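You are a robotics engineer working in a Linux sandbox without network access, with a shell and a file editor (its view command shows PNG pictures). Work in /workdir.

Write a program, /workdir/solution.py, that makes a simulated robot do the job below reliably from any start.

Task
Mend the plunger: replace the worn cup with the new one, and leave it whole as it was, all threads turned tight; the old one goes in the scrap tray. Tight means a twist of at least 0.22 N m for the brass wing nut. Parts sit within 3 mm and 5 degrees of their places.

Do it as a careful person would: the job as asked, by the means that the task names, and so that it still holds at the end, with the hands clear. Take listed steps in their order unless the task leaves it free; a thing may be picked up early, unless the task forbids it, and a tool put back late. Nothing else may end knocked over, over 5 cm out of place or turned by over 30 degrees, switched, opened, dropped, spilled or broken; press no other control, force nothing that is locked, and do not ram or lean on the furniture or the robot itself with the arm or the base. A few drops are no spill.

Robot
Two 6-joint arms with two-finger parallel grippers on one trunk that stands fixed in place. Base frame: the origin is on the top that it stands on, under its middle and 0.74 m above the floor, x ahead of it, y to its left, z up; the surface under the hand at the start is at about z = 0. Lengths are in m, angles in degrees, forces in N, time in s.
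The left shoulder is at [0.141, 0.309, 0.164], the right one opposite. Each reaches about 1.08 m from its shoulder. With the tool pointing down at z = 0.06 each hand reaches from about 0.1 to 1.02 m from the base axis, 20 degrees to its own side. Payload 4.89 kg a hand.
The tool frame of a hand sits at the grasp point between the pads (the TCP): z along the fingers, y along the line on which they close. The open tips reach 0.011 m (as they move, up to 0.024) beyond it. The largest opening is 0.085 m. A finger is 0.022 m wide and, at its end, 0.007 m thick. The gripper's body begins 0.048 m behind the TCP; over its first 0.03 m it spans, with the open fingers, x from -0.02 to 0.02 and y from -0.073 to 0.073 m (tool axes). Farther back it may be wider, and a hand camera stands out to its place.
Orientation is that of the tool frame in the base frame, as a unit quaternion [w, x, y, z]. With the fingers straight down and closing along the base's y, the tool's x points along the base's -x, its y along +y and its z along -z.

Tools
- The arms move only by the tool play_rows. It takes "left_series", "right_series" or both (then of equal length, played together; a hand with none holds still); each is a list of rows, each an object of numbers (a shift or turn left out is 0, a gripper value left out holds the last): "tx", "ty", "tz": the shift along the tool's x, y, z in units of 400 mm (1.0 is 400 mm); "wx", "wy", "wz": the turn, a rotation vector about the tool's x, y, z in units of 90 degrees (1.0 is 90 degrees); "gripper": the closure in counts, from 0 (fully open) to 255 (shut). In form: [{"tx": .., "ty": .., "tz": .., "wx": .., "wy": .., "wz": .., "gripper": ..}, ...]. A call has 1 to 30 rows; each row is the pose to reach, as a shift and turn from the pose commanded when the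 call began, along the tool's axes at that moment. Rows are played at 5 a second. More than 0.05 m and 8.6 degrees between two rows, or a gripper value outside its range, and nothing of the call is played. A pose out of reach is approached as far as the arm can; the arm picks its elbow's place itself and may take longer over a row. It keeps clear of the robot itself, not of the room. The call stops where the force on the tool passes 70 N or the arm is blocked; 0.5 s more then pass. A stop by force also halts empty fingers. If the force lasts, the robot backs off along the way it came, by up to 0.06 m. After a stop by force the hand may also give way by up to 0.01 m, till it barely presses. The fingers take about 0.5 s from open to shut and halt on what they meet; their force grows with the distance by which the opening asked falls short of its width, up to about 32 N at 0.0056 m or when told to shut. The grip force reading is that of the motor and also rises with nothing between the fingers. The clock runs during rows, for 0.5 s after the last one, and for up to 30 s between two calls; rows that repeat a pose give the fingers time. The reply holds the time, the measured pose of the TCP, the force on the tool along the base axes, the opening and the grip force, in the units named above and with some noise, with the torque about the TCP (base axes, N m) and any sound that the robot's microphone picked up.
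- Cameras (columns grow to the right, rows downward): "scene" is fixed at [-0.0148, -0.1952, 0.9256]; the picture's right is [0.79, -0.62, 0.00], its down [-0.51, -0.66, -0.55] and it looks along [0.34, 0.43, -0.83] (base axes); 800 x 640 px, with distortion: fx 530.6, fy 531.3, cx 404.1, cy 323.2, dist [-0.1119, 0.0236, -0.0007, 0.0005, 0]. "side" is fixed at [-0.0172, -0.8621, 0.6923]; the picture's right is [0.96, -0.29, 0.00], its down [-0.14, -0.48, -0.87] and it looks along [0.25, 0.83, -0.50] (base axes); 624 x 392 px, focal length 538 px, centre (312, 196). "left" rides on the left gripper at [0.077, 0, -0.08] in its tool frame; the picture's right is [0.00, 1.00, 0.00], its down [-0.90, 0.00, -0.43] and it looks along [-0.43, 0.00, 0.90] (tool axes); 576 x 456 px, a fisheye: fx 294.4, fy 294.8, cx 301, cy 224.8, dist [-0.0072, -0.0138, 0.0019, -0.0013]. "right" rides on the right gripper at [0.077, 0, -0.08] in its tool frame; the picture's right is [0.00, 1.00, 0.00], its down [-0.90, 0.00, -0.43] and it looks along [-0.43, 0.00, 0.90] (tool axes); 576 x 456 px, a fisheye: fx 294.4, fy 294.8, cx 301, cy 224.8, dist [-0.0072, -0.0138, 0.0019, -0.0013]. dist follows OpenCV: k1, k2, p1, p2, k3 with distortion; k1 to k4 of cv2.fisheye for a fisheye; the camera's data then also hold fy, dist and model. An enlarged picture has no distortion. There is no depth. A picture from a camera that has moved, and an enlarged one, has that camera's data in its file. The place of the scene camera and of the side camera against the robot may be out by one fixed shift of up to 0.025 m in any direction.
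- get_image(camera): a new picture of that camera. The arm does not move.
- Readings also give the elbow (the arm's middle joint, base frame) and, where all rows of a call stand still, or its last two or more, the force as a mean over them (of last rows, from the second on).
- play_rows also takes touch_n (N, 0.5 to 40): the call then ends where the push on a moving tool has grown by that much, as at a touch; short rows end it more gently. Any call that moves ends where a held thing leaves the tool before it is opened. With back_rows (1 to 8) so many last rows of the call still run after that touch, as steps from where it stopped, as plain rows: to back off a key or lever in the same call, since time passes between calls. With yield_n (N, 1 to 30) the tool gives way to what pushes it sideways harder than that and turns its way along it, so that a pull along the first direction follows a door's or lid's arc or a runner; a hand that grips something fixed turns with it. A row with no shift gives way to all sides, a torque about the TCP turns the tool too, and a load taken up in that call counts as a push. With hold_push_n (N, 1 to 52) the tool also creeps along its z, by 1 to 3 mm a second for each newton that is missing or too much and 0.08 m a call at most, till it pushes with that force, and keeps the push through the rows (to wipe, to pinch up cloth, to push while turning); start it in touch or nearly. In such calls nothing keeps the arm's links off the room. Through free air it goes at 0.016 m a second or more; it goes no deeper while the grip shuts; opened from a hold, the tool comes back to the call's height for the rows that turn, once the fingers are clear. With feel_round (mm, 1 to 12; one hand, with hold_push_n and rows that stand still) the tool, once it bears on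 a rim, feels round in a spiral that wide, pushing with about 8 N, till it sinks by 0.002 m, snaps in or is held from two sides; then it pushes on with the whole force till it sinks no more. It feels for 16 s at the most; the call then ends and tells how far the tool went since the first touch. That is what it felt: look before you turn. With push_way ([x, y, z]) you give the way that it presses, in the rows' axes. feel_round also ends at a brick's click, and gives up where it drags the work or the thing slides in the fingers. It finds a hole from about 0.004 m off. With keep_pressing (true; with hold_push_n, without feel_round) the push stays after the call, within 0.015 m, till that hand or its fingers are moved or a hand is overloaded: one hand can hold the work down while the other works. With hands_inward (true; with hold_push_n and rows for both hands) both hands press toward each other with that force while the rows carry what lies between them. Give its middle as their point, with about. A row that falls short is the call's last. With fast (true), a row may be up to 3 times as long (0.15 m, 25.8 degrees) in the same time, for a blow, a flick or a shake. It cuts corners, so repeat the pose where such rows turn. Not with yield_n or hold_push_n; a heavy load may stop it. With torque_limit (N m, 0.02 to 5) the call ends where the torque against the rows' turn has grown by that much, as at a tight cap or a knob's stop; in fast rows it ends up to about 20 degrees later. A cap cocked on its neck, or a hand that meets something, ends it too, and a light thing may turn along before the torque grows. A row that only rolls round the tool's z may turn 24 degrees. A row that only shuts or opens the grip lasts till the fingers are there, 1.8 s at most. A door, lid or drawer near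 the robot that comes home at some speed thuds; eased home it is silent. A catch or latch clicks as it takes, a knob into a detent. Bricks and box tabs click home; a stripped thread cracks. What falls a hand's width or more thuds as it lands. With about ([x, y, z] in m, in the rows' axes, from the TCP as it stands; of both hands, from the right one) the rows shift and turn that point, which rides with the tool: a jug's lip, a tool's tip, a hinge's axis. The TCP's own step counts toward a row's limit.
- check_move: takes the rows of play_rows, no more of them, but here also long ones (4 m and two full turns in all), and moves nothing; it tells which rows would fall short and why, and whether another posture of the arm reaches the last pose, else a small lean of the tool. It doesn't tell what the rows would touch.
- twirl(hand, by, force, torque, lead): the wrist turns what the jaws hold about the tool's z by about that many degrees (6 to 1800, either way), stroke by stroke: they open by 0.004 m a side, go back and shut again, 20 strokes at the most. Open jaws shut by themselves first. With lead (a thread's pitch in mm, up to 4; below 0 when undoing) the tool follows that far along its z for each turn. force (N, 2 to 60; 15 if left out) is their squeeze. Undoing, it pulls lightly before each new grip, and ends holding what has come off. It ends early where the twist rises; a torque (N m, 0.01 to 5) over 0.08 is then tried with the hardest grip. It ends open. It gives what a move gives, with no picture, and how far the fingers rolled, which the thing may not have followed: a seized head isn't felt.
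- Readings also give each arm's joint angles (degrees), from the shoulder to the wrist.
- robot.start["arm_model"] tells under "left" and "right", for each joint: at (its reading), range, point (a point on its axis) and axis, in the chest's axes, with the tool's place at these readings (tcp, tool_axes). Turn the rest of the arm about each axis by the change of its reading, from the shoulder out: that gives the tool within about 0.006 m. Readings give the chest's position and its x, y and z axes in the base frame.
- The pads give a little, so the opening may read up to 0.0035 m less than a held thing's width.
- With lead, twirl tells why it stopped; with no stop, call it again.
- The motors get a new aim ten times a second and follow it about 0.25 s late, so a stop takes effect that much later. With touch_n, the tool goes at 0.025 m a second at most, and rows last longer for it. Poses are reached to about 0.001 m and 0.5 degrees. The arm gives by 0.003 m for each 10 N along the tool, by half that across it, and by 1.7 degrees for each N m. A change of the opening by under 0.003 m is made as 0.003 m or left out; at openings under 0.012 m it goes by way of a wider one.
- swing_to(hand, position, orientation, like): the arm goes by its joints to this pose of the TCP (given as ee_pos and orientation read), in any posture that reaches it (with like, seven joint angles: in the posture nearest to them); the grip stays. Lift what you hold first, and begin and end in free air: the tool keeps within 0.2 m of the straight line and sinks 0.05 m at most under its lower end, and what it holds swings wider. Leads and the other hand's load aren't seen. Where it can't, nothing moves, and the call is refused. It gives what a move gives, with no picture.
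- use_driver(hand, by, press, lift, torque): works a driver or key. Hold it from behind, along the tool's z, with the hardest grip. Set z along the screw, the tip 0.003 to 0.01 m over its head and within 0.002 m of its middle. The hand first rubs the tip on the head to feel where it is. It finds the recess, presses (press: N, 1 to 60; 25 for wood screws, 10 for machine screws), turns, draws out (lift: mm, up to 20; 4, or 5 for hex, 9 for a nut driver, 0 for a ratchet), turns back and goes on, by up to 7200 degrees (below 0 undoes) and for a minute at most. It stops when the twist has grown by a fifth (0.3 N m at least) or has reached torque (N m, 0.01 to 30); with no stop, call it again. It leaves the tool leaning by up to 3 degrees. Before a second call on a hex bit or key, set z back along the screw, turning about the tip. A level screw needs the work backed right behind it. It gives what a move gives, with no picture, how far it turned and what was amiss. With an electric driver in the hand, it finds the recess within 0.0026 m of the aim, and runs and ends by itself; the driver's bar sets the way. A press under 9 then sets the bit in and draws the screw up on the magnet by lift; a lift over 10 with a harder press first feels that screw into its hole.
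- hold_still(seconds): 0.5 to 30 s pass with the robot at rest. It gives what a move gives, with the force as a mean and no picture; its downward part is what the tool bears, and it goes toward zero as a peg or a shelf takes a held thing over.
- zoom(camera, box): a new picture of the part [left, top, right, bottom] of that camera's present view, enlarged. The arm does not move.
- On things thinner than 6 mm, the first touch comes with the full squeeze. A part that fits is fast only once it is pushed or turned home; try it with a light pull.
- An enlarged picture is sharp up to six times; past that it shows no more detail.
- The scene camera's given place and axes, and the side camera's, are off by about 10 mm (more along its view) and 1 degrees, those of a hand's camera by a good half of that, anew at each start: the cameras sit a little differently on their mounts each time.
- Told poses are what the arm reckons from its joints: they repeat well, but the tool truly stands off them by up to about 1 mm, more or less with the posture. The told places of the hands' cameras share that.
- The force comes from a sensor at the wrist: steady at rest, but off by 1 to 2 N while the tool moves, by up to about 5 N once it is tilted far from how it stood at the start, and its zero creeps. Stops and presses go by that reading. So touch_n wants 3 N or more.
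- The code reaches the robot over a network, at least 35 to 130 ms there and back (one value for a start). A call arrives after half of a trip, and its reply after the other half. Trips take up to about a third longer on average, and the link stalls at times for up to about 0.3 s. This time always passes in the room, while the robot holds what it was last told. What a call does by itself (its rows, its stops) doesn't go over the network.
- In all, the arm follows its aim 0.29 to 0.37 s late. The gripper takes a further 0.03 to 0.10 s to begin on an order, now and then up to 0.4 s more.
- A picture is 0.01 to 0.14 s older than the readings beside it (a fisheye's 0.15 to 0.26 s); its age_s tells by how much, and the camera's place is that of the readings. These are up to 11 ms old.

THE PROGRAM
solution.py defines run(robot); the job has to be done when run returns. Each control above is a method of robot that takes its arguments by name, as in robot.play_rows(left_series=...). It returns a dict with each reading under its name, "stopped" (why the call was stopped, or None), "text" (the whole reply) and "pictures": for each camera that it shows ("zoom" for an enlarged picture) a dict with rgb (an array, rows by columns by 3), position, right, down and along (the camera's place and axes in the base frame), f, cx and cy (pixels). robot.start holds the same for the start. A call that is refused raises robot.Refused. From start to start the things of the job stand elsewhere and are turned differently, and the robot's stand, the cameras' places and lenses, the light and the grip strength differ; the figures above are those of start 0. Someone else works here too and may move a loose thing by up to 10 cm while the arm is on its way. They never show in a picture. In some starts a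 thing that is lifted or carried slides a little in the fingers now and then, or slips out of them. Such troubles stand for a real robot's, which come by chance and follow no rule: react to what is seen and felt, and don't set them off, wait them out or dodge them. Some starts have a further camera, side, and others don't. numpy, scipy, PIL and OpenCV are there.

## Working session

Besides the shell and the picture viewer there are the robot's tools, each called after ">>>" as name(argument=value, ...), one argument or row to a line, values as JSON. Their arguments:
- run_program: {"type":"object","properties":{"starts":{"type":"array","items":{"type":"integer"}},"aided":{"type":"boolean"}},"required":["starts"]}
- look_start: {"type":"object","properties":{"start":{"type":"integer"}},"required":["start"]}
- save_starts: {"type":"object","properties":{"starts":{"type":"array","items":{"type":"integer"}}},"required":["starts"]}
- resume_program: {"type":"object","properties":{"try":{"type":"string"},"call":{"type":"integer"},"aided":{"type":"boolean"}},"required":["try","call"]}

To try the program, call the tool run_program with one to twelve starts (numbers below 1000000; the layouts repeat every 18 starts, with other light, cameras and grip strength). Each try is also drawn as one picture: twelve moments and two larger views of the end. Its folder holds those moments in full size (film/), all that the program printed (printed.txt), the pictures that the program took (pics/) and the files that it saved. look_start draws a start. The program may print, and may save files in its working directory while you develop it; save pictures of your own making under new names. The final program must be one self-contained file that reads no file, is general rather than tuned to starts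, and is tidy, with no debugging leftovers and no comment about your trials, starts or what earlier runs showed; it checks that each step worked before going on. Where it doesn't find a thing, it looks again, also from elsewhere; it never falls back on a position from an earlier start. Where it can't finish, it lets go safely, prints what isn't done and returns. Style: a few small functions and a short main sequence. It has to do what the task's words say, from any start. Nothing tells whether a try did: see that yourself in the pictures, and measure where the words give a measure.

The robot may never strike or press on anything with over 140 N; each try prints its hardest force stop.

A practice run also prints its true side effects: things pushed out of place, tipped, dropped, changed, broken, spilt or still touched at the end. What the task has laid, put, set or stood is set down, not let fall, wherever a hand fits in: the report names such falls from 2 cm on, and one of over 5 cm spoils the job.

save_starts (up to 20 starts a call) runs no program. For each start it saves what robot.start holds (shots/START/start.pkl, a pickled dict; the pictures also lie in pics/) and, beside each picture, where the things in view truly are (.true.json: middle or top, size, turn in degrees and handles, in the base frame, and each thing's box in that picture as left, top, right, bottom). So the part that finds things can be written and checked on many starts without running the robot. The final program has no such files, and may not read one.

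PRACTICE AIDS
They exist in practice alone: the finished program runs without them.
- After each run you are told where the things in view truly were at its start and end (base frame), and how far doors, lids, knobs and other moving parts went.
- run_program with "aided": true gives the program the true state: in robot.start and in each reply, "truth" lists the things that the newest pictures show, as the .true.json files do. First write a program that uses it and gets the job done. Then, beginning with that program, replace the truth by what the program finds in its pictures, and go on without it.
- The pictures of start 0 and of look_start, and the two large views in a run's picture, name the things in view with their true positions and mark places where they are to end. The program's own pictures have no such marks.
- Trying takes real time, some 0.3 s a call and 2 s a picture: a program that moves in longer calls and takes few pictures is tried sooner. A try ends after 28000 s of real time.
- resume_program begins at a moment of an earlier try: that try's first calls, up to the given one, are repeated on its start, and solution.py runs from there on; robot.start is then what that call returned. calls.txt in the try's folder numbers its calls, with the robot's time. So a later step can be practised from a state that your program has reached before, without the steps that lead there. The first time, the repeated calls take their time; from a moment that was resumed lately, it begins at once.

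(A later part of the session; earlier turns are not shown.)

```bash
cd /workdir; wc -l dev/core.py; sed -n 1,480p dev/core.py
```

```text
940 dev/core.py
"""Mend the pump plunger: take it apart, scrap the worn cup and build it up with the new one.

The right arm does the work and looks with its hand camera; the left arm is parked aside.
Lengths are in m, angles in degrees. A pose is (x, y, z, yaw, lean): the TCP, the heading of
the tool's x and the lean about its y. A part's foot is the middle of its underside.
"""
from collections import namedtuple
from itertools import chain, combinations, product

import cv2
import numpy as np
from scipy.optimize import least_squares, minimize
from scipy.spatial import cKDTree
from scipy.spatial.transform import Rotation

# edges: circles seen from above, as (radius, height over the foot); width: between the jaws;
# shut: the opening asked to hold it; tips: the fingertips over the foot; seat: the height of
# its foot on the stem; oval: the share by which it is squashed.
Part = namedtuple("Part", "name colour edges radius height width shut tips seat oval", defaults=[0])
WORN_CUP = Part("worn cup", "dark", ((0.0285, 0.017), (0.01025, 0.004), (0.02545, 0.017)),
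                radius=0.0285, height=0.017, width=0.057, shut=0.05, tips=0.0022, seat=0.066)
NEW_CUP = WORN_CUP._replace(name="new cup", colour="tan")
FOLLOWER = Part("follower", "brass", ((0.017, 0.028), (0.01025, 0.028), (0.0225, 0.0065)),
                radius=0.0225, height=0.028, width=0.034, shut=0, tips=0.014, seat=0.07)
RING = Part("valve ring", "red", ((0.025, 0.012), (0.01025, 0.012)),
            radius=0.025, height=0.012, width=0.05, shut=0.045, tips=0.0017, seat=0.098)
NUT = Part("wing nut", "brass", ((0.016, 0.014), (0.0065, 0.014)),
           radius=0.027, height=0.026, width=0.03, shut=0, tips=0.003, seat=0.11)
HELD_RING = RING._replace(oval=0.03)
NUT_ON_STEM = NUT._replace(edges=NUT.edges + ((0.0052, 0.014), (0.025, 0)))

STEM_TOP, PITCH = 0.124, 0.00175
TIGHT = 0.35  # N m: the 0.22 that is asked for, and a margin for the sensor
WING_ASKEW = 22.5  # the jaws meet flats of the nut's hub at this angle to its wings
TUMBLED_MIDDLE = 0.019  # about so high is the middle of a part that lies on its side
TRAY_SIZE, TRAY_RIM, TRAY_FLOOR = np.array([0.11, 0.15]), 0.03, 0.004
LEAFLET_WIDTH, LEAFLET_HEIGHT, LEAFLET_SLOPE = 0.42, 0.265, np.tan(np.radians(30))
HUES = {"red": (-20, 14), "tan": (14, 36), "brass": (34, 62), "blue": (195, 245)}

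TRAVEL = 0.2  # at this height the hand and its load pass over the plunger
YAWS, LEANS = np.arange(105, 376, 15), (0, 15, -15, 30, -30, 45)
TIPPINGS = (-35, 55), (50, -35), (-15, 55), (20, -35), (0, 55), (-15, -35), (30, 55)  # leans
LOOKOUTS = np.array([(0.19, -0.04, 0.36, 180, 0), (0.19, 0.08, 0.36, 180, 0),
                     (0.19, 0.20, 0.36, 180, 0), (0.16, 0.18, 0.33, 330, 0),
                     (0.22, -0.08, 0.33, 330, 0), (0.34, -0.05, 0.38, 220, 0)])
# The low and high corners of boxes round tips, fingers, body, flange and camera (tool axes, y > 0).
HAND = np.array([[(-0.011, 0, -0.015), (0.011, 0.008, 0.022)],
                 [(-0.014, 0, -0.04), (0.014, 0.022, -0.008)],
                 [(-0.02, 0, -0.08), (0.02, 0.073, -0.035)],
                 [(-0.04, 0, -0.25), (0.04, 0.06, -0.075)],
                 [(0.03, 0, -0.115), (0.105, 0.025, -0.06)]])
UP, FLAT, NOTHING = np.array([0, 0, 1.0]), np.array([1, 1, 0.0]), np.zeros((0, 3))


class Setback(Exception):
    """A step went wrong and may be tried again. met: where the hand met something unseen."""

    def __init__(self, what, met=NOTHING):
        super().__init__(what)
        self.met = met


def apart(a, b):
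    """The distance between places, as seen from above."""
    return np.linalg.norm(np.array(a)[..., :2] - np.array(b)[..., :2], axis=-1)


def circle(radius, height, count=48):
    angles = np.linspace(0, 2 * np.pi, count, endpoint=False)
    return np.column_stack([radius * np.cos(angles), radius * np.sin(angles), [height] * count])


# ------------------------------------------------------------------------------------- moving

def tool_axes(yaw, lean=0):
    return Rotation.from_euler("ZXY", [yaw, 180, lean], degrees=True).as_matrix()


def heading_of(way):
    return np.degrees(np.arctan2(way[1], way[0]))


def between(start, goal, step, turn):
    """Evenly spaced poses from start to goal, at most step and turn apart."""
    change = goal - start
    count = int(np.ceil(max(np.linalg.norm(change[:3]) / step, np.hypot(*change[3:]) / turn, 1)))
    return [start + change * (k + 1) / count for k in range(count)]


class Arm:
    """An arm with its last readings, the pose that it was last told and the part that it holds."""

    def __init__(self, robot, side):
        self.robot, self.side = robot, side
        self.base = np.array(robot.start["arm_model"][side]["point"][0][:2])
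        self.pose = np.array([0, 0, 0, 180, 0.0])
        self.held, self.load, self.hang = None, np.zeros(3), 0
        self.read(robot.start)
        self.start_from_here()

    def read(self, reply):
        self.position, self.torque, self.joints, self.gap, turn = (
            np.array(reply[f"{self.side}_{key}"])
            for key in ("ee_pos", "ft_torque", "joint angles", "gripper_width", "orientation"))
        self.axes = Rotation.from_quat(np.roll(turn, -1)).as_matrix()

    def start_from_here(self):
        """After a stop, rows count from where the tool stands."""
        yaw = heading_of(self.axes[:, 1]) + 90
        yaw += 360 * round((self.pose[3] - yaw) / 360)
        lean = 5 * round(np.degrees(np.arcsin(self.axes[2, 0])) / 5)
        self.pose, self.told_axes = np.array([*self.position, yaw, lean]), self.axes

    @property
    def foot(self):
        """The foot of the part that was last gripped: hang under the tool's point load."""
        return self.position + self.axes @ self.load - UP * self.hang

    @foot.setter
    def foot(self, place):
        self.load, self.hang = (place - self.position) @ self.axes, 0

    def rows(self, poses):
        rows, turn = [], np.zeros(3)
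        for pose in poses:
            shift = (pose[:3] - self.pose[:3]) @ self.told_axes / 0.4
            short = Rotation.from_matrix(self.told_axes.T @ tool_axes(*pose[3:])).as_rotvec(True)
            long = short * (1 - 360 / max(np.linalg.norm(short), 1e-9))
            turn = short if np.linalg.norm(short - turn) <= np.linalg.norm(long - turn) else long
            numbers = np.concatenate([shift, turn / 90]).tolist()
            rows.append(dict(zip(("tx", "ty", "tz", "wx", "wy", "wz"), numbers)))
        return rows

    def play(self, rows, goal, **options):
        """Play rows that end at goal. Returns whether they were cut short."""
        reply = self.robot.play_rows(**{f"{self.side}_series": rows}, **options)
        halted = bool(reply["stopped"]) or "out of reach" in reply["text"]
        self.read(reply)
        if halted:
            self.pose = (self.pose + goal) / 2
            self.start_from_here()
        else:
            self.pose, self.told_axes = goal, tool_axes(*goal[3:])
        if self.held and (self.gap < self.held.shut + 0.001 or "left the tool" in reply["text"]):
            part, self.held = self.held, None
            raise Setback(f"the {part.name} slipped out of the fingers")
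        return halted

    def play_poses(self, poses, most, **options):
        stretches = (poses[first:first + most] for first in range(0, len(poses), most))
        return any(self.play(self.rows(some), some[-1], **options) for some in stretches)

    def move(self, goal):
        """Go straight through free air and come to rest."""
        poses = between(self.pose, np.array(goal, float), 0.045, 8)
        if self.play_poses(poses + poses[-1:] * 2, 20):
            raise Setback("the arm was held up on its way")

    def shift(self, by):
        self.move(self.pose + [*by, 0, 0])

    def rise(self, z=TRAVEL):
        if self.pose[2] < z - 0.001:
            self.shift(UP * (z - self.pose[2]))

    def feel(self, by, touch=4):
        """Go slowly by that shift. Returns whether a touch ended the move."""
        poses = between(self.pose, self.pose + [*by, 0, 0], 0.005, 8)
        return self.play_poses(poses, 30, touch_n=touch)

    def roll(self, by, lead=0, rate=22.5, **options):
        """Turn an upright tool, rising by lead in a full turn. Returns whether it was stopped."""
        count, rise = int(np.ceil(abs(by) / rate)), lead * by / 360
        rows = [dict(wz=-by * k / count / 90, tz=-rise * k / count / 0.4)
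                for k in range(1, count + 1)]
        return self.play(rows, self.pose + [0, 0, rise, by, 0], **options)

    def grip(self, gap):
        row = dict(self.rows([self.pose])[0], gripper=255 * (1 - gap / 0.085))
        return self.play([row], self.pose)

    def release(self, gap):
        self.held = None
        self.grip(gap)

    def route(self, goal, least_x):
        """Corners of a way to goal: up, across and down. The hand turns where it has more room."""
        corners = np.array([self.pose] * 3 + [goal] * 3, float)
        corners[:-1, 2] = max(TRAVEL, self.pose[2], goal[2])
        corners[1:4, 0] = np.maximum(corners[1:4, 0], least_x)
        first, last = (apart(corners[k], [(0, 0), self.base * [1, -1]]).min() for k in (1, 3))
        turning = slice(3, 5) if first >= last else slice(0, 3)
        corners[2, turning] = corners[3, turning]
        return corners

    def reaches(self, corners):
        legs = zip([self.pose, *corners], corners)
        poses = [pose for start, end in legs for pose in between(start, end, 0.5, 45)]
        reply = self.robot.check_move(**{f"{self.side}_series": self.rows(poses)})
        return "every row is in reach" in reply["text"]

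    def travel(self, goal, above=0):
        """Go to so far above goal, straight or out round the mast. Returns whether it could."""
        routes = (self.route(goal, least_x) for least_x in (-1, 0.2))
        corners = next((route for route in routes if self.reaches(route)), None)
        if corners is None:
            return False
        corners[-1, 2] += above
        for corner in corners:
            if abs(corner[3] - self.pose[3]) > 20 and corner[4] == self.pose[4] == 0:
                self.roll(corner[3] - self.pose[3])
            if np.abs(corner - self.pose).max() > 0.0005:
                self.move(corner)
        return True

    def wrist(self, pose):
        """The middles of the wrist's housings at a pose."""
        along = tool_axes(*pose[3:])[:, 2]
        middle = pose[:3] - 0.242 * along
        aside = np.degrees(np.arcsin(min(1, 0.134 / apart(middle, self.base))))
        right = tool_axes(heading_of(middle[:2] - self.base) - aside)[:, 1]
        out = np.cross(right, along)
        joint = middle - 0.1 * out / np.linalg.norm(out)
        return np.array([middle, joint, joint + 0.065 * right, joint + 0.13 * right])

    def clearance(self, pose, gap, obstacles):
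        """The least distance from points to the hand and the wrist, or from wrist to table."""
        boxes = HAND.copy()
        boxes[:2, 1, 1] += gap / 2
        points = (obstacles[:, None] - pose[:3]) @ tool_axes(*pose[3:])
        points[..., 1] = np.abs(points[..., 1])
        to_hand = np.linalg.norm(points - np.clip(points, boxes[:, 0], boxes[:, 1]), axis=2)
        wrist = self.wrist(pose)
        to_wrist = np.linalg.norm(obstacles[:, None] - wrist, axis=2)
        return min(to_hand.min(), to_wrist.min() - 0.06, wrist[:, 2].min() - 0.07)


# ------------------------------------------------------------------------------------- seeing

Blob = namedtuple("Blob", "middle area points")


def sample(image, pixels):
    values = cv2.remap(image, np.float32(pixels), None, cv2.INTER_LINEAR)
    return values.reshape(*pixels.shape[:2], -1)


def table_grey(picture):
    rgb = picture["rgb"].reshape(-1, 3) + 8.0
    return np.median(rgb[rgb.min(1) > 70], axis=0)


class View:
    """A picture and its camera.

    mount: the camera's true shift and turn from its told place; grey: the table's colour in it.
    """

    def __init__(self, picture, mount, grey=None):
        told = np.column_stack([picture[key] for key in ("right", "down", "along")])
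        self.picture, self.grey = picture, grey
        self.axes = told @ Rotation.from_rotvec(mount[3:]).as_matrix()
        self.place = picture["position"] + told @ mount[:3]
        self.focal = np.array([picture["f"], picture.get("fy", picture["f"])])
        self.centre = np.array([picture["cx"], picture["cy"]])
        self.fisheye = [*picture["dist"][::-1], 1] if picture.get("model") == "fisheye" else None

    def pixels(self, points):
        seen = (points - self.place) @ self.axes
        if self.fisheye is None:
            return seen[..., :2] / seen[..., 2:] * self.focal + self.centre
        off = np.linalg.norm(seen[..., :2], axis=-1, keepdims=True) + 1e-9
        angle = np.minimum(np.arctan2(off, seen[..., 2:]), 1.5)
        bent = angle * np.polyval(self.fisheye, angle ** 2)
        return seen[..., :2] / off * bent * self.focal + self.centre

    def rays(self, pixels):
        """Directions in which pixels of the fisheye look."""
        flat = (np.reshape(pixels, (-1, 2)) - self.centre) / self.focal
        angle = off = np.linalg.norm(flat, axis=1, keepdims=True) + 1e-9
        for _ in range(6):
            angle = off / np.polyval(self.fisheye, angle ** 2)
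        return np.hstack([flat / off * np.sin(angle), np.cos(angle)]) @ self.axes.T

    def shows(self, colour, points):
        """For a grid of points, how far the picture has that colour at each (0 to 1)."""
        rgb = (cv2.GaussianBlur(np.float32(self.picture["rgb"]), (0, 0), 0.8) + 8) / self.grey
        hue, saturation, value = cv2.split(cv2.cvtColor(np.float32(rgb), cv2.COLOR_RGB2HSV))
        if colour == "dark":
            mask = (value < 0.6) & (saturation < 0.4)
        else:
            low, high = HUES[colour]
            mask = ((hue - low) % 360 < high - low) & (saturation > 0.35)
        return sample(np.float32(mask), self.pixels(points))[..., 0]

    def blobs(self, colour, z, cell=0.002):
        """Patches of a colour, as they would lie over the table at height z."""
        x, y = np.mgrid[-0.16:0.6:cell, -0.4:0.5:cell]
        plane = np.dstack([x, y, np.full_like(x, z)])
        found = np.uint8(self.shows(colour, plane) > 0.5)
        for operation, size in ((cv2.MORPH_OPEN, 3), (cv2.MORPH_CLOSE, 5)):
            found = cv2.morphologyEx(found, operation, np.ones((size, size), np.uint8))
        count, labels = cv2.connectedComponents(found)
        patches = (plane[labels == k] for k in range(1, count))
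        return [Blob(p.mean(0), len(p) * cell ** 2, p) for p in patches if len(p) > 40]


def edge_meter(view, part, blur):
    """Gives a function that tells, for feet of the part, how clearly each edge point shows."""
    smooth = cv2.GaussianBlur(np.log(np.float32(view.picture["rgb"]) + 30), (0, 0), blur)
    slopes = np.array([cv2.Sobel(smooth, -1, 1, 0), cv2.Sobel(smooth, -1, 0, 1)])
    slopes /= 2.5 * np.median(np.sqrt((slopes ** 2).sum((0, 3))))
    points = np.vstack([circle(*edge) for edge in part.edges])
    points -= part.oval * np.outer(points @ view.axes[:, 0], view.axes[:, 0])
    onward = points + 0.01 * np.cross(UP, points)

    def meter(feet):
        pixels = view.pixels(feet[:, None] + points)
        way = view.pixels(feet[:, None] + onward) - pixels
        way /= np.linalg.norm(way, axis=2, keepdims=True)
        du, dv = sample(slopes[0], pixels), sample(slopes[1], pixels)
        across = ((du * way[..., 1:] - dv * way[..., :1]) ** 2).sum(2)
        along = ((du * way[..., :1] + dv * way[..., 1:]) ** 2).sum(2)
        return np.log((1 + across) / (1 + 4 * along))
    return meter


def fit_edges(view, part, guess, reach, depth):
    """The foot of the upright part within reach and depth of guess; None if it doesn't show."""
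    ray = (guess - view.place) / (guess - view.place)[2]
    aside, deeper = np.arange(-reach, reach, 0.0008), np.arange(-depth, depth + 1e-6, 0.003)
    feet = np.array([guess + (x, y, 0) + d * ray for x, y, d in product(aside, aside, deeper)])
    rough, fine = edge_meter(view, part, 2.5), edge_meter(view, part, 1.3)
    scores = np.concatenate([rough(some).mean(1) for some in np.array_split(feet, 20)])
    simplex = feet[scores.argmax()] + np.vstack([np.zeros(3), 0.0005 * np.eye(3)])
    foot = minimize(lambda foot: -fine(foot[None]).mean(), simplex[0], method="Nelder-Mead",
                    options=dict(initial_simplex=simplex, xatol=1e-5, fatol=1e-3)).x
    shown = (fine(foot[None]) > 1).reshape(len(part.edges), -1).mean(1)
    return foot if shown.min() > 0.22 and shown.mean() > 0.52 else None


def wing_heading(view, foot):
    """The direction of the nut's wings."""
    ridge = (0.019, 0.017), (0.021, 0.019), (0.023, 0.021), (0.025, 0.024)
    wings = np.stack([circle(side * r, z, 180) for side in (1, -1) for r, z in ridge], axis=1)
    brass = view.shows("brass", foot + wings).mean(1)
    headings = 2 * np.flatnonzero(brass > brass.max() - 0.15)
    return np.angle(np.exp(2j * np.radians(headings)).sum(), deg=True) / 2


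def far_ends(blob):
    """The two ends of a blob, along its longest way."""
    along = (blob.points - blob.middle) @ np.linalg.eigh(np.cov(blob.points.T))[1][:, -1]
    return [blob.points[way > way.max() - 0.003].mean(0) for way in (along, -along)]


def solve_mount(sights):
    """The camera's mount and the nut's foot, from sights (picture, foot in the camera's axes)."""
    def misfit(unknown):
        errors = [unknown[:3] / 0.008, unknown[3:6] / 0.01]
        for picture, seen in sights:
            view = View(picture, unknown[:6])
            error = ([*unknown[6:], NUT.seat] - view.place) @ view.axes - seen
            errors.append((error - 0.7 * seen * (error @ seen) / (seen @ seen)) / 0.0002)
        return np.concatenate(errors)
    found = least_squares(misfit, np.zeros(8), x_scale=0.01, loss="soft_l1").x
    return found[:6], np.array([*found[6:], NUT.seat])


def raised_points(views):
    """Points above the table, triangulated from features that two views share."""
    sift = cv2.SIFT_create(contrastThreshold=0.02)
    seen = [(view, *sift.detectAndCompute(np.ascontiguousarray(view.picture["rgb"]), None))
            for view in views]
    points = [NOTHING]
    for (a, keys_a, marks_a), (b, keys_b, marks_b) in combinations(seen, 2):
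        pairs = [m for m, n in cv2.BFMatcher().knnMatch(marks_a, marks_b, k=2)
                 if m.distance < 0.8 * n.distance]
        rays_a = a.rays([keys_a[m.queryIdx].pt for m in pairs])
        rays_b = b.rays([keys_b[m.trainIdx].pt for m in pairs])
        across, baseline = np.cross(rays_a, rays_b), b.place - a.place
        sine = np.linalg.norm(across, axis=1) + 1e-9
        far = (np.cross(baseline, rays_b) * across).sum(1) / sine ** 2
        good = (sine > 0.1) & (np.abs(across @ baseline) / sine < 0.004)
        points.append((a.place + rays_a * far[:, None])[good])
    points = np.vstack(points)
    return points[(points[:, 2] > 0.015) & (points[:, 2] < LEAFLET_HEIGHT)]


def find_leaflet(views):
    """Points all over the leaflet's sloping face; none if it isn't seen."""
    points, best = raised_points(views), (20, None, None, None)
    for heading in range(-80, 81):
        back, side = tool_axes(heading).T[:2]
        lower_edge = points @ back - points[:, 2] * LEAFLET_SLOPE
        for on in np.abs(lower_edge - lower_edge[::5, None]) < 0.005:
            if on.sum() > best[0]:
                best = on.sum(), heading, lower_edge[on].mean(), points[on] @ side
    _, heading, edge, spread = best
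    if heading is None:
        return NOTHING
    back, side = tool_axes(heading).T[:2]
    first, last = np.percentile(spread, [2, 98])
    ends = min(first, last - LEAFLET_WIDTH), max(last, first + LEAFLET_WIDTH)
    return np.array([(edge + z * LEAFLET_SLOPE) * back + s * side + z * UP
                     for s in np.arange(*ends, 0.01) for z in np.arange(0, LEAFLET_HEIGHT, 0.01)])


class Eye:
    """The hand camera of an arm, with the last view that it took."""

    def __init__(self, arm):
        self.arm, self.mount = arm, np.zeros(6)
        self.first = arm.robot.start["pictures"][arm.side], arm.position, arm.axes
        self.view = View(self.first[0], self.mount, table_grey(self.first[0]))

    def wide(self):
        picture = self.arm.robot.get_image(camera=self.arm.side)["pictures"][self.arm.side]
        self.view = View(picture, self.mount, table_grey(picture))
        return self.view

    def box_round(self, points):
        """The box round points in the camera's present view; None if much of it is cut off."""
        picture, position, axes = self.first
        in_hand = (points - self.arm.position) @ self.arm.axes
        pixels = View(picture, self.mount).pixels(position + in_hand @ axes.T)
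        box = np.clip([pixels.min(0), pixels.max(0)], 0, picture["rgb"].shape[1::-1]).astype(int)
        return box.ravel().tolist() if (box[1] - box[0] > 0.6 * np.ptp(pixels, 0)).all() else None

    def locate(self, part, guess, reach=0.012, depth=0.012):
        """Look closely at the part. Returns its foot, or None if it doesn't stand there."""
        box = self.box_round(guess + circle(part.radius + reach + 0.008, part.height / 2))
        if box is None:
            return None
        picture = self.arm.robot.zoom(camera=self.arm.side, box=box)["pictures"]["zoom"]
        self.view = View(picture, self.mount, self.view.grey)
        return fit_edges(self.view, part, guess, reach, depth)


# -------------------------------------------------------------------------- what stands where

class Bench:
    """The arms, and what has been seen of the things on the table."""

    def __init__(self, robot):
        self.arm, self.idle_arm = Arm(robot, "right"), Arm(robot, "left")
        self.eye = Eye(self.arm)
        self.stem = self.tray = None
        self.leaflet = self.stand = self.tray_rim = self.met = NOTHING
        self.lying = {}

    def column(self, radius):
        """Points round the plunger, once it has been found."""
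        if self.stem is None:
            return NOTHING
        return self.stem + np.vstack([circle(radius, z, 16) for z in np.arange(0.03, 0.14, 0.015)])

    def obstacles(self, part=None):
        """Points on everything but that part and the plunger."""
        parts = [foot + circle(other.radius, z, 16) for other, foot in self.lying.items()
                 for z in (0.005, other.height) if other is not part]
        return np.vstack([self.leaflet, self.stand, self.tray_rim, self.met, *parts])

    def go_to_best(self, poses, part, above=0):
        """Go above the most upright, roomiest and nearest pose in reach; return it, or None."""
        arm, obstacles = self.arm, self.obstacles(part)
        if apart(poses[0], self.stem) > 0.03:
            obstacles = np.vstack([obstacles, self.column(WORN_CUP.radius)])
        rooms = [arm.clearance(pose, open_gap(part), obstacles) for pose in poses]
        costs = [abs(pose[4]) + abs(pose[3] - arm.pose[3]) / 50 - 1000 * min(room, 0.02)
                 for pose, room in zip(poses, rooms)]
        roomy = (poses[k] for k in np.argsort(costs) if rooms[k] > 0.002)
        return next((pose for pose in roomy if arm.travel(pose, above)), None)

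    def approach(self, poses, part, above=0):
        pose = self.go_to_best(poses, part, above)
        if pose is None:
            raise Setback(f"the hand has no room or reach with the {part.name}")
        return pose
```

```bash
cd /workdir; sed -n 480,960p dev/core.py
```

```text
    def free_spots(self, part):
        """A few places on the table with room round them, near the plunger and not far back."""
        spots = self.stem + np.vstack([circle(r, 0, 24) for r in np.arange(0.11, 0.24, 0.025)])
        things = np.vstack([self.obstacles(part), self.column(WORN_CUP.radius),
                            self.leaflet - (0.02, 0, 0)])
        room = cKDTree(things[:, :2]).query(spots[:, :2])[0]
        for middle, radius in (((0, 0), 0.1), (self.idle_arm.base, 0.13), (self.tray, 0.07)):
            room = np.minimum(room, apart(spots, middle) - radius)
        remote = 0.15 * apart(spots, self.stem) + 0.3 * np.maximum(0.13 - spots[:, 0], 0)
        return spots[np.argsort(remote - np.minimum(room, 0.07))[:5]]

    def views(self, place=None):
        """Wide views: from straight above a place, then from one lookout after the other."""
        if place is not None:
            poses = [np.array([*(place - 0.075 * tool_axes(yaw)[:, 0])[:2], TRAVEL + 0.02, yaw, 0])
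                     for yaw in YAWS[::2]]
            if self.go_to_best(poses, WORN_CUP) is not None:
                yield self.eye.wide()
        for pose in LOOKOUTS:
            if self.arm.travel(pose):
                yield self.eye.wide()

    def patches(self, view, colour, z, areas=(0.0003, 0.005)):
        """Blobs of a fitting area that aren't drawings on the leaflet or parts of the plunger."""
        known = cKDTree(np.vstack([self.leaflet, self.column(0.02)]))
        depths = np.linspace(0, view.place[2] / (view.place[2] - z), 100)[:, None]
        return [blob for blob in view.blobs(colour, z) if areas[0] < blob.area < areas[1]
                and known.query(view.place + depths * (blob.middle - view.place))[0].min() > 0.009]

    def plungers(self, view):
        """Middles of brass nuts that stand over a blue stand."""
        nuts = [blob.middle for blob in self.patches(view, "brass", STEM_TOP, (0.0005, 0.002))]
        return [nut for nut in nuts
                if view.shows("blue", nut * FLAT + circle(0.035, 0.012)[None]).mean() > 0.25]

    def find_tray(self, views):
        """Take the tray's place from the first of some views that shows it whole."""
        for view in views:
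            for blob in self.patches(view, "red", TRAY_RIM * 0.8, (0.008, 0.025)):
                box = cv2.minAreaRect(np.float32(blob.points[:, :2]))
                if np.abs(np.sort(box[1]) - TRAY_SIZE).max() < 0.015:
                    corners = np.column_stack([cv2.boxPoints(box), [TRAY_RIM] * 4])
                    self.tray_rim = np.vstack(np.linspace(corners, np.roll(corners, 1, axis=0), 16))
                    self.tray = np.array([*box[0], TRAY_FLOOR])
                    return
        raise Setback("the scrap tray is not to be seen")

    def in_tray(self, foot):
        rim = cv2.convexHull(np.float32(self.tray_rim[:, :2]))
        return cv2.pointPolygonTest(rim, foot[:2].tolist(), True) > 0.01

    def on_stem(self, part):
        """The part's foot if it is the top one on the stem, else None."""
        arm = self.arm
        arm.rise()
        if apart(arm.pose, self.stem) > 0.03 or arm.pose[2] > TRAVEL + 0.03 or arm.pose[4]:
            self.approach([np.array([*self.stem[:2], TRAVEL, yaw, 0]) for yaw in YAWS], part)
        foot = self.eye.locate(part, self.stem + UP * (part.seat + 0.006), reach=0.006)
        return foot if foot is not None and apart(foot, self.stem) < 0.006 else None

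    def standing(self, part, guess):
        """The part's foot if it stands upright on the table, in the tray or on the stand."""
        foot = self.eye.locate(part, guess * FLAT + UP * 0.003)
        highest = 0.03 if apart(guess, self.stem) < 0.07 else 0.008
        if foot is None or not -0.008 < foot[2] < highest:
            return None
        self.lying[part] = foot
        return foot

    def guesses(self, view, part, last):
        """Places where the view shows the part's colour, those near its last place first."""
        others = [foot for other, foot in self.lying.items() if other is not part]
        places = [blob.middle * FLAT for blob in self.patches(view, part.colour, part.height / 2)]
        places = [place for place in places if all(apart(place, foot) > 0.015 for foot in others)]
        return sorted(places, key=lambda place: apart(place, last))[:4]

    def on_table(self, part, last):
        """Look from here, then from elsewhere. The part's foot, or None if it lies tumbled."""
        self.lying.pop(part, None)
        strays = []
        for view in chain([self.eye.wide()], self.views(last)):
            for guess in self.guesses(view, part, last):
                if self.standing(part, guess) is not None:
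                    return self.lying[part]
                strays.append(guess)
        if not strays or apart(strays, last).min() > 0.25:
            raise Setback(f"the {part.name} is not to be seen")
        self.lying[part] = strays[apart(strays, last).argmin()]
        return None

    def find(self, part):
        """The part's foot, on the stem or on the table; None if it lies tumbled."""
        last = self.lying.get(part, self.arm.position)
        foot = None if part in self.lying else self.on_stem(part)
        return self.on_table(part, last) if foot is None else foot

    def attitude(self, part):
        """The middle of a tumbled part, and the heading from its foot to its top."""
        last = self.lying[part]
        for view in self.views(last):
            for blob in self.patches(view, part.colour, TUMBLED_MIDDLE):
                ends = far_ends(blob)
                if apart(blob.middle, last) < 0.035 and apart(*ends) < 2.3 * part.radius:
                    middle, across = np.mean(ends, axis=0), np.cross(UP, ends[1] - ends[0])
                    to_wide_end = np.copysign(1, across @ (middle - blob.middle)) * across
                    return middle, heading_of(-to_wide_end if part is FOLLOWER else to_wide_end)
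        raise Setback(f"the {part.name} cannot be made out")


def calibrate(bench, foot):
    """Look at the nut from all round and from two heights, to learn the camera's mount."""
    eye, sights = bench.eye, []
    for z, yaw in ((0.22, 180), (0.22, 270), (0.22, 360), (0.16, 360), (0.16, 250), (0.16, 140)):
        if bench.arm.travel([*foot[:2], z, yaw, 0]):
            reach, depth = (0.018, 0.027) if len(sights) < 2 else (0.005, 0.006)
            seen = eye.locate(NUT_ON_STEM, foot, reach, depth)
            if seen is not None:
                sights.append((eye.view.picture, (seen - eye.view.place) @ eye.view.axes))
                eye.mount, foot = solve_mount(sights)
    if len(sights) < 4:
        raise Setback("the wing nut cannot be made out")
    bench.stem = foot * FLAT


# ----------------------------------------------------------------------------- handling parts

def open_gap(part):
    return 2 * part.radius + 0.018


def grip_pose(part, foot, yaw, lean):
    """The pose whose fingertips close on the part."""
    reach = np.interp(part.width, [0.032, 0.050, 0.057], [0.0234, 0.0208, 0.0193])
    tips = foot + UP * (part.tips + 0.011 * abs(np.sin(np.radians(lean))))
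    return np.array([*(tips - reach * tool_axes(yaw, lean)[:, 2]), yaw, lean])


def carrying(arm, foot, yaw, lean=None):
    """The pose that puts the held part's foot at a place; another lean tips the part over."""
    lean = arm.pose[4] if lean is None else lean
    return np.array([*(foot + UP * arm.hang - tool_axes(yaw, lean) @ arm.load), yaw, lean])


def fingertips(arm):
    return arm.position + [(0, side * arm.gap / 2, 0.015) for side in (1, -1)] @ arm.axes.T


def yaws_like(*yaws):
    """The yaws in the wrist's range at which the jaws close the same ways as at these."""
    alike = [yaw % 180 + half for yaw in yaws for half in (0, 180, 360)]
    return [yaw for yaw in alike if YAWS[0] - 10 < yaw < YAWS[-1] + 10]


def nut_yaws(bench, foot):
    """Yaws at which the jaws meet flats of the nut that has just been looked at."""
    wings = wing_heading(bench.eye.view, foot)
    return yaws_like(wings + WING_ASKEW, wings - WING_ASKEW)


def close_on(arm, part):
    least = max(part.width - 0.006, part.shut + 0.001)
    if arm.grip(part.shut) or not least < arm.gap < part.width + 0.003:
        raise Setback(f"the fingers did not close on the {part.name}")


def grasp(bench, part, foot, yaws, leans=(0,)):
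    """Go down round the part, looking again above it and beside it, and shut the fingers."""
    arm = bench.arm
    arm.grip(open_gap(part))
    poses = [grip_pose(part, foot, yaw, lean) for yaw in yaws for lean in leans]
    pose = bench.approach(poses, part, above=0.045)
    for _ in range(2):
        foot = bench.eye.locate(part, foot, depth=0.006)
        if foot is None:
            raise Setback(f"the {part.name} is not where it was")
        if arm.feel(grip_pose(part, foot, *pose[3:])[:3] - arm.position):
            raise Setback(f"a finger met something at the {part.name}", fingertips(arm))
    close_on(arm, part)
    arm.foot = foot


def set_down(bench, spots, lean=None):
    """Set the held part down on one of the spots and let go."""
    arm, part = bench.arm, bench.arm.held
    poses = [carrying(arm, spot, yaw, lean) for spot in spots for yaw in YAWS]
    bench.approach(poses, part, above=0.04)
    if not arm.feel(UP * -0.065, 3) or arm.foot[2] > 0.016:
        raise Setback(f"the {part.name} found no table under it", fingertips(arm))
    bench.lying[part] = arm.foot * FLAT
    arm.release(open_gap(part))
    arm.rise()


def reach_for_tumbled(bench, part, middle, top):
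    """Go above a grip that can raise the part's top. Returns it, and the lean that does so."""
    for (lean, last_lean), yaw in product(TIPPINGS, yaws_like(top)):
        pose = np.array([*(middle - 0.008 * tool_axes(yaw, lean)[:, 2]), yaw, lean])
        raises_top = (last_lean - lean) * np.cos(np.radians(yaw - top)) > 0
        if raises_top and bench.go_to_best([pose], part, above=0.06) is not None:
            return pose, last_lean
    raise Setback(f"the hand has no room or reach at the {part.name}")


def turn_over(bench, part):
    """Take a tumbled part by its far ends and set it down tipped over, by up to a quarter turn."""
    arm, (middle, top) = bench.arm, bench.attitude(part)
    arm.grip(open_gap(part))
    pose, last_lean = reach_for_tumbled(bench, part, middle, top)
    arm.feel(UP * -0.075)
    if arm.position[2] > pose[2] + 0.012:
        raise Setback(f"a finger met something at the {part.name}", fingertips(arm))
    arm.shift(UP * (0.0095 - 0.0001 * abs(pose[4])))  # the tips move forward as they shut
    arm.grip(part.shut)
    arm.held, arm.foot, arm.hang = part, middle, part.radius
    del bench.lying[part]
    set_down(bench, bench.free_spots(part), last_lean)


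def find_upright(bench, part):
    """The part's foot. If it lies tumbled, it is turned over until it stands."""
    for _ in range(5):
        foot = bench.find(part)
        if foot is not None:
            return foot
        turn_over(bench, part)
    raise Setback(f"the {part.name} will not stand upright")


def take(bench, part):
    """Get the part into the hand, from the stem or from the table, and lift it."""
    arm = bench.arm
    if arm.held is not part:
        foot = find_upright(bench, part)
        if part in bench.lying:
            grasp(bench, part, foot, nut_yaws(bench, foot) if part is NUT else YAWS, LEANS)
            del bench.lying[part]
        elif part is NUT:
            unscrew(bench)
        else:
            grasp(bench, part, foot, YAWS)
            if arm.feel(UP * (STEM_TOP + 0.004 - foot[2]), 15):
                raise Setback(f"the {part.name} did not come off the stem")
        arm.held = part
    arm.rise()


def hold_over_stem(bench, yaws):
    """Bring the held part over the stem, going by how it is seen to sit in the fingers."""
    arm, part = bench.arm, bench.arm.held
    poses = [carrying(arm, bench.stem + UP * part.seat, yaw) for yaw in yaws]
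    bench.approach(poses, part, above=STEM_TOP + 0.02 - part.seat)
    foot = bench.eye.locate(HELD_RING if part is RING else part, arm.foot)
    if foot is None:
        set_down(bench, bench.free_spots(part))
        raise Setback(f"the {part.name} sat askew in the fingers")
    arm.foot = foot
    arm.shift(bench.stem + UP * (STEM_TOP + 0.008) - foot)


# --------------------------------------------------------------------------------- the thread

def grasp_nut(bench, way):
    """Grip the nut on the stem, with room in the wrist for half a turn (way 1 undoes it)."""
    foot = bench.on_stem(NUT)
    if foot is None:
        raise Setback("the wing nut is not on the stem")
    ideal = bench.arm.pose[3] + bench.arm.joints[6] - 90 * way
    offsets = [(yaw - ideal + 90) % 180 - 90 for yaw in nut_yaws(bench, foot)]
    grasp(bench, NUT, foot, [ideal + min(offsets, key=abs)])


def regrip(arm, way):
    arm.grip(open_gap(NUT))
    arm.roll(-180 * way)
    close_on(arm, NUT)


def thread_holds(arm):
    """Pull lightly on the nut and see whether it stays."""
    pose, height = arm.pose, arm.position[2]
    arm.shift(UP * (height + 0.0035 - pose[2]))
    if arm.position[2] > height + 0.0012:
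        return False
    arm.move(pose)
    return True


def unscrew(bench):
    """Undo the nut by half turns, until it comes off in the fingers."""
    arm = bench.arm
    grasp_nut(bench, 1)
    for _ in range(20):
        if arm.roll(180, PITCH):
            raise Setback("the wing nut does not turn")
        if arm.foot[2] > STEM_TOP - 0.005 and not thread_holds(arm):
            return
        regrip(arm, 1)
    raise Setback("the wing nut does not come off")


def start_thread(bench):
    """Set the nut on the stem and give it a first half turn."""
    arm = bench.arm
    take(bench, NUT)
    if arm.pose[4]:
        set_down(bench, bench.free_spots(NUT))
        raise Setback("the wing nut has to be gripped anew, from straight above")
    hold_over_stem(bench, [330, 315, 345, 300])
    if arm.feel(UP * -0.012, 3) and arm.foot[2] > STEM_TOP + 0.003:
        raise Setback("the wing nut missed the stem")
    arm.shift(UP * -0.0015)
    arm.roll(-180, 2 * PITCH, 12, torque_limit=0.15)
    if not thread_holds(arm):
        raise Setback("the thread did not take")
    arm.release(open_gap(NUT))


def run_down(bench):
    """Turn the nut down by half turns until it bears."""
    arm = bench.arm
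    grasp_nut(bench, -1)
    for _ in range(20):
        near = arm.foot[2] < NUT.seat + 0.0025
        if arm.roll(-180, PITCH, 6 if near else 22.5, torque_limit=0.15):
            arm.grip(open_gap(NUT))
            return
        regrip(arm, -1)
    raise Setback("the wing nut does not come to bear")


# ---------------------------------------------------------------------------------- the steps

def park_idle_arm(bench):
    """Swing the left arm round its base, out of the right arm's way."""
    arm = bench.idle_arm
    arm.rise(0.45)
    heading = heading_of(arm.pose[:2] - arm.base)
    swing = np.linspace([heading, apart(arm.pose, arm.base)], [115, 0.42], 29)[1:]
    arm.play_poses([np.array([*(arm.base + radius * tool_axes(angle)[:2, 0]), arm.pose[2],
                              arm.pose[3] + angle - heading, 0]) for angle, radius in swing], 30)
    if arm.position[1] < arm.base[1] + 0.2:
        raise Setback("the left arm is still in the way")


def survey(bench):
    """Find the leaflet and the plunger, calibrate the camera on it, then find tray and new cup."""
    bench.stem, views, nuts = None, [], []
    for view in bench.views():
        views.append(view)
        if len(views) >= 3:
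            bench.leaflet = find_leaflet(views)
            nuts = [nut for seen in views for nut in bench.plungers(seen)]
            if nuts and len(bench.leaflet):
                break
    if not nuts:
        raise Setback("the plunger is not to be seen")
    calibrate(bench, np.median(nuts, axis=0) * FLAT + UP * NUT.seat)
    views = [View(view.picture, bench.eye.mount, view.grey) for view in views]
    bench.leaflet = find_leaflet(views)
    blue = np.vstack([blob.points for view in views for blob in view.blobs("blue", 0.012)])
    bench.stand = blue[apart(blue, bench.stem) < 0.08][::10]
    bench.find_tray(chain(views, bench.views()))
    bench.arm.rise()
    if bench.on_table(NEW_CUP, bench.stem) is None:
        raise Setback("the new cup cannot be made out")


def lay_aside(bench, part):
    take(bench, part)
    set_down(bench, bench.free_spots(part))


def scrap(bench, part):
    take(bench, part)
    bench.find_tray(bench.views(bench.tray))
    set_down(bench, [bench.tray])
    bench.on_table(part, bench.lying[part])
    bench.find_tray(bench.views(bench.tray))
    if not bench.in_tray(bench.lying[part]):
        raise Setback(f"the {part.name} is not in the tray")


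def put_on(bench, part):
    """Slide the part down the stem to its seat."""
    arm = bench.arm
    take(bench, part)
    hold_over_stem(bench, YAWS)
    arm.feel(UP * (part.seat - 0.004 - arm.foot[2]), 7)
    if arm.foot[2] > part.seat + 0.004:
        raise Setback(f"the {part.name} did not go down the stem")
    arm.release(open_gap(part))
    foot = bench.on_stem(part)
    if foot is None or abs(foot[2] - part.seat) > 0.003:
        raise Setback(f"the {part.name} is not on its seat")


def screw_on(bench):
    """Start the nut, unless it is well on its thread, and turn it down; undo it if it jams."""
    foot = None if bench.arm.held or NUT in bench.lying else bench.on_stem(NUT)
    if foot is None or foot[2] > STEM_TOP - 0.005:
        start_thread(bench)
    run_down(bench)
    foot = bench.on_stem(NUT)
    if foot is None or foot[2] > NUT.seat + 0.0025:
        take(bench, NUT)
        raise Setback("the wing nut did not go all the way down")


def tighten(bench):
    """Turn the nut on in small steps until two readings in a row show it tight."""
    arm = bench.arm
    grasp_nut(bench, -1)
    arm.grip(open_gap(NUT))
    zero, twists = arm.torque[2], [0]
    close_on(arm, NUT)
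    while min(twists[-2:]) < TIGHT:
        if len(twists) > 90:
            raise Setback("the wing nut does not get tight")
        arm.roll(-1 if twists[-1] > 0.1 else -2)
        twists.append(arm.torque[2] - zero)
    arm.grip(open_gap(NUT))


def stand_clear(bench):
    if bench.arm.held:
        set_down(bench, bench.free_spots(bench.arm.held))
    bench.arm.rise(0.3)


def persist(bench, aim, step, *parts):
    """Do a step; after a setback get clear and do it again. Returns whether it got done."""
    arm, bench.met = bench.arm, NOTHING
    for _ in range(8):
        try:
            if not arm.held and arm.gap < 0.06:
                arm.grip(open_gap(WORN_CUP))
            arm.rise()
            step(bench, *parts)
            return True
        except (Setback, arm.robot.Refused) as trouble:
            print(f"{aim}: {trouble}")
            bench.met = getattr(trouble, "met", NOTHING)
    print(f"Not done: {aim}, and what comes after it.")
    return False


STEPS = [("parking the left arm", park_idle_arm),
         ("finding the things", survey),
         *((f"taking off the {part.name}", lay_aside, part) for part in (NUT, RING, FOLLOWER)),
         ("scrapping the worn cup", scrap, WORN_CUP),
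         *((f"putting on the {part.name}", put_on, part) for part in (NEW_CUP, FOLLOWER, RING)),
         ("screwing on the wing nut", screw_on),
         ("tightening the wing nut", tighten)]


def run(robot):
    bench = Bench(robot)
    if all(persist(bench, *step) for step in STEPS):
        print("The plunger is mended.")
    persist(bench, "clearing the hand", stand_clear)
```

```bash
cd /workdir; cat dev/mk.sh dev/dbg.py dev/x_drop.py dev/lg.sh; ls runs | tail -30
```

```text
cd /workdir; cat dev/core.py dev/dbg.py $@ > solution.py; python3 -m py_compile solution.py && echo built


# ======== debug wrapper
import sys as _sys, time as _time, traceback as _tb
np.set_printoptions(precision=4, suppress=True, linewidth=250)
_LOG=open('log.txt','w'); _S={'truth':{}, 'n':0, 'clock':0}
def _log(*a):
    print(*a,file=_LOG); _LOG.flush()
_print=print
def print(*a,**k):
    if 'file' not in k: _log('##',*a); a=(f"[{_S['clock']:.0f}]",*a)
    _print(*a,**k)
_NAMES={'wing nut':'brass wing nut','follower':'brass follower','valve ring':'red valve ring'}
def _truth(name):
    t=_S['truth'].get(_NAMES.get(name,name))
    return t
def _where():
    f=_sys._getframe(2); out=[]
    while f is not None:
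        n=f.f_code.co_name
        if n in('persist','_run','run'): break
        if not n.startswith(('<','_')) and n not in('play','play_poses','go_to_best','close'): out.append(n)
        f=f.f_back
    return '/'.join(out[::-1])
class _Robot:
    def __init__(s,r): s._r=r; s.start=r.start; s.Refused=r.Refused
    def __getattr__(s,name):
        f=getattr(s._r,name)
        def call(**k):
            r=f(**k); _S['n']+=1
            if 'clock' in r: _S['clock']=r['clock']
            if 'truth' in r and name in('zoom','get_image'): _S['truth']={t['name']:t for t in r['truth']}
            if name=='check_move':
                if 'every row' not in r['text']: _log('   check:',r['text'][:150])
            elif name in('zoom','get_image'):
                _log(f"  #{_S['n']} {name} {_where()} {k.get('box','')}")
            elif 'right_ee_pos' in r:
                q=r['right_orientation']; R=Rotation.from_quat([*q[1:],q[0]]).as_matrix()
                extra=[l for l in r['text'].split('\n') if not l.startswith(('left_','right_','clock','chest','right joints','left joints','head pan','stops so far','truth'))]
                _log(f"#{_S['n']} [{r['clock']:.1f}] {_where()} p={r['right_ee_pos']} yaw={np.degrees(np.arctan2(R[0,1],-R[1,1]))%360:.1f} lean={np.degrees(np.arcsin(R[2,0])):.1f} F={r['right_ft_force']} Tz={r['right_ft_torque'][2]} w={r['right_gripper_width']} g={r['right_gripper_force']} {' | '.join(e[:110] for e in extra)}")
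            return r
        return call
_fit=fit_edges
def fit_edges(view,part,guess,reach,depth,**k):
    foot=_fit(view,part,guess,reach,depth,**k); t=_truth(part.name); s=f"   FIT {part.name} guess={guess} -> {foot}"
    if foot is not None:
        s+=f" shown={(edge_meter(view,part,1.3)(foot[None,:3])>1).reshape(len(part.edges),-1).mean(1).round(2)}"
    if t:
        tf=np.array([*t['centre'][:2],t['foot_top_z'][0]])
        s+=f" TRUE {tf} tilt={t['tilt']} yaw={t['yaw']}"
        if foot is not None: s+=f" err={((foot[:3]-tf)*1000).round(1)}"
    _log(s); return foot
_wh=wing_heading
def wing_heading(*a):
    w=_wh(*a); t=_truth('wing nut'); _log(f"   WINGS {w:.1f} true {t and t['yaw']}"); return w
_fl=find_leaflet
def find_leaflet(views):
    t0=_time.process_time(); p=_fl(views); _log('   LEAFLET',len(p),p[0] if len(p) else '',p[-27] if len(p) else '',_truth('leaflet'),round(_time.process_time()-t0,1)); return p
_sm=solve_mount
def solve_mount(s):
    m,f=_sm(s); _log('   MOUNT',m,f); return m,f
_fe=far_ends
def far_ends(b):
    e=_fe(b); _log('   ENDS',e[0],e[1],round(float(apart(*e)),4),round(b.area,5),[(t['name'],t['centre'],t['tilt'],t['yaw']) for t in _S['truth'].values() if 'centre' in t and apart(t['centre'],b.middle)<0.04]); return e
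_run=run
def run(robot):
    try: _run(_Robot(robot))
    except Exception:
        _log(_tb.format_exc()); _print(_tb.format_exc()[-700:])

def _drop(bench,part):
    rng=np.random.default_rng(int(abs(bench.stem[0]*1e7+bench.stem[1]*1e8))+len(part.name))
    arm=bench.arm; take(bench,part)
    lean=55
    poses=[carrying(arm,s,y,lean) for s in bench.free_spots(part) for y in YAWS]
    bench.approach(poses,part,above=rng.uniform(0.06,0.16))
    arm.release(open_gap(part)); arm.rise()
    bench.eye.wide()
    t=_truth(part.name); _log('## DROPPED',part.name,t and (t['tilt'],t['centre']))
_S2=[]
for st in STEPS:
    if st[1] is put_on: _S2.append(("dropping",_drop,st[2]))
    if st[1] is screw_on: _S2+= [("dropping",_drop,NUT),("starting the nut",start_thread)]; break
    _S2.append(st)
STEPS[:]=_S2
# usage: lg.sh dir t0 t1
awk -v a=$2 -v b=$3 '{ if (match($0,/^#[0-9]+ \[[0-9.]+\]/)) { s=$2; gsub(/[\[\]]/,"",s); t=s+0 } if (t>=a && t<=b) print }' $1/log.txt | grep -v "^  #" | sed -E 's/stopped in row ([0-9]+) \(right hand\):/STOP\1/; s/; the commanded.*//; s/, /,/g; s/ lean=-?0\.[0-9]//; s/^(#[0-9]+ \[[0-9.]+\]) ([a-z_]+\/)*([a-z_]+\/[a-z_]+) /\1 \3 /' | cut -c1-${4:-170}
012_start114
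012_start115
012_start116
012_start117
013_start118
013_start119
013_start120
013_start125
014_start126
014_start127
014_start128
014_start129
014_start130
014_start131
014_start132
014_start133
014_start134
014_start135
014_start136
014_start137
015_start132
016_start132
017_start130
017_start132
017_start138
017_start139
017_start140
017_start141
017_start142
017_start143
```

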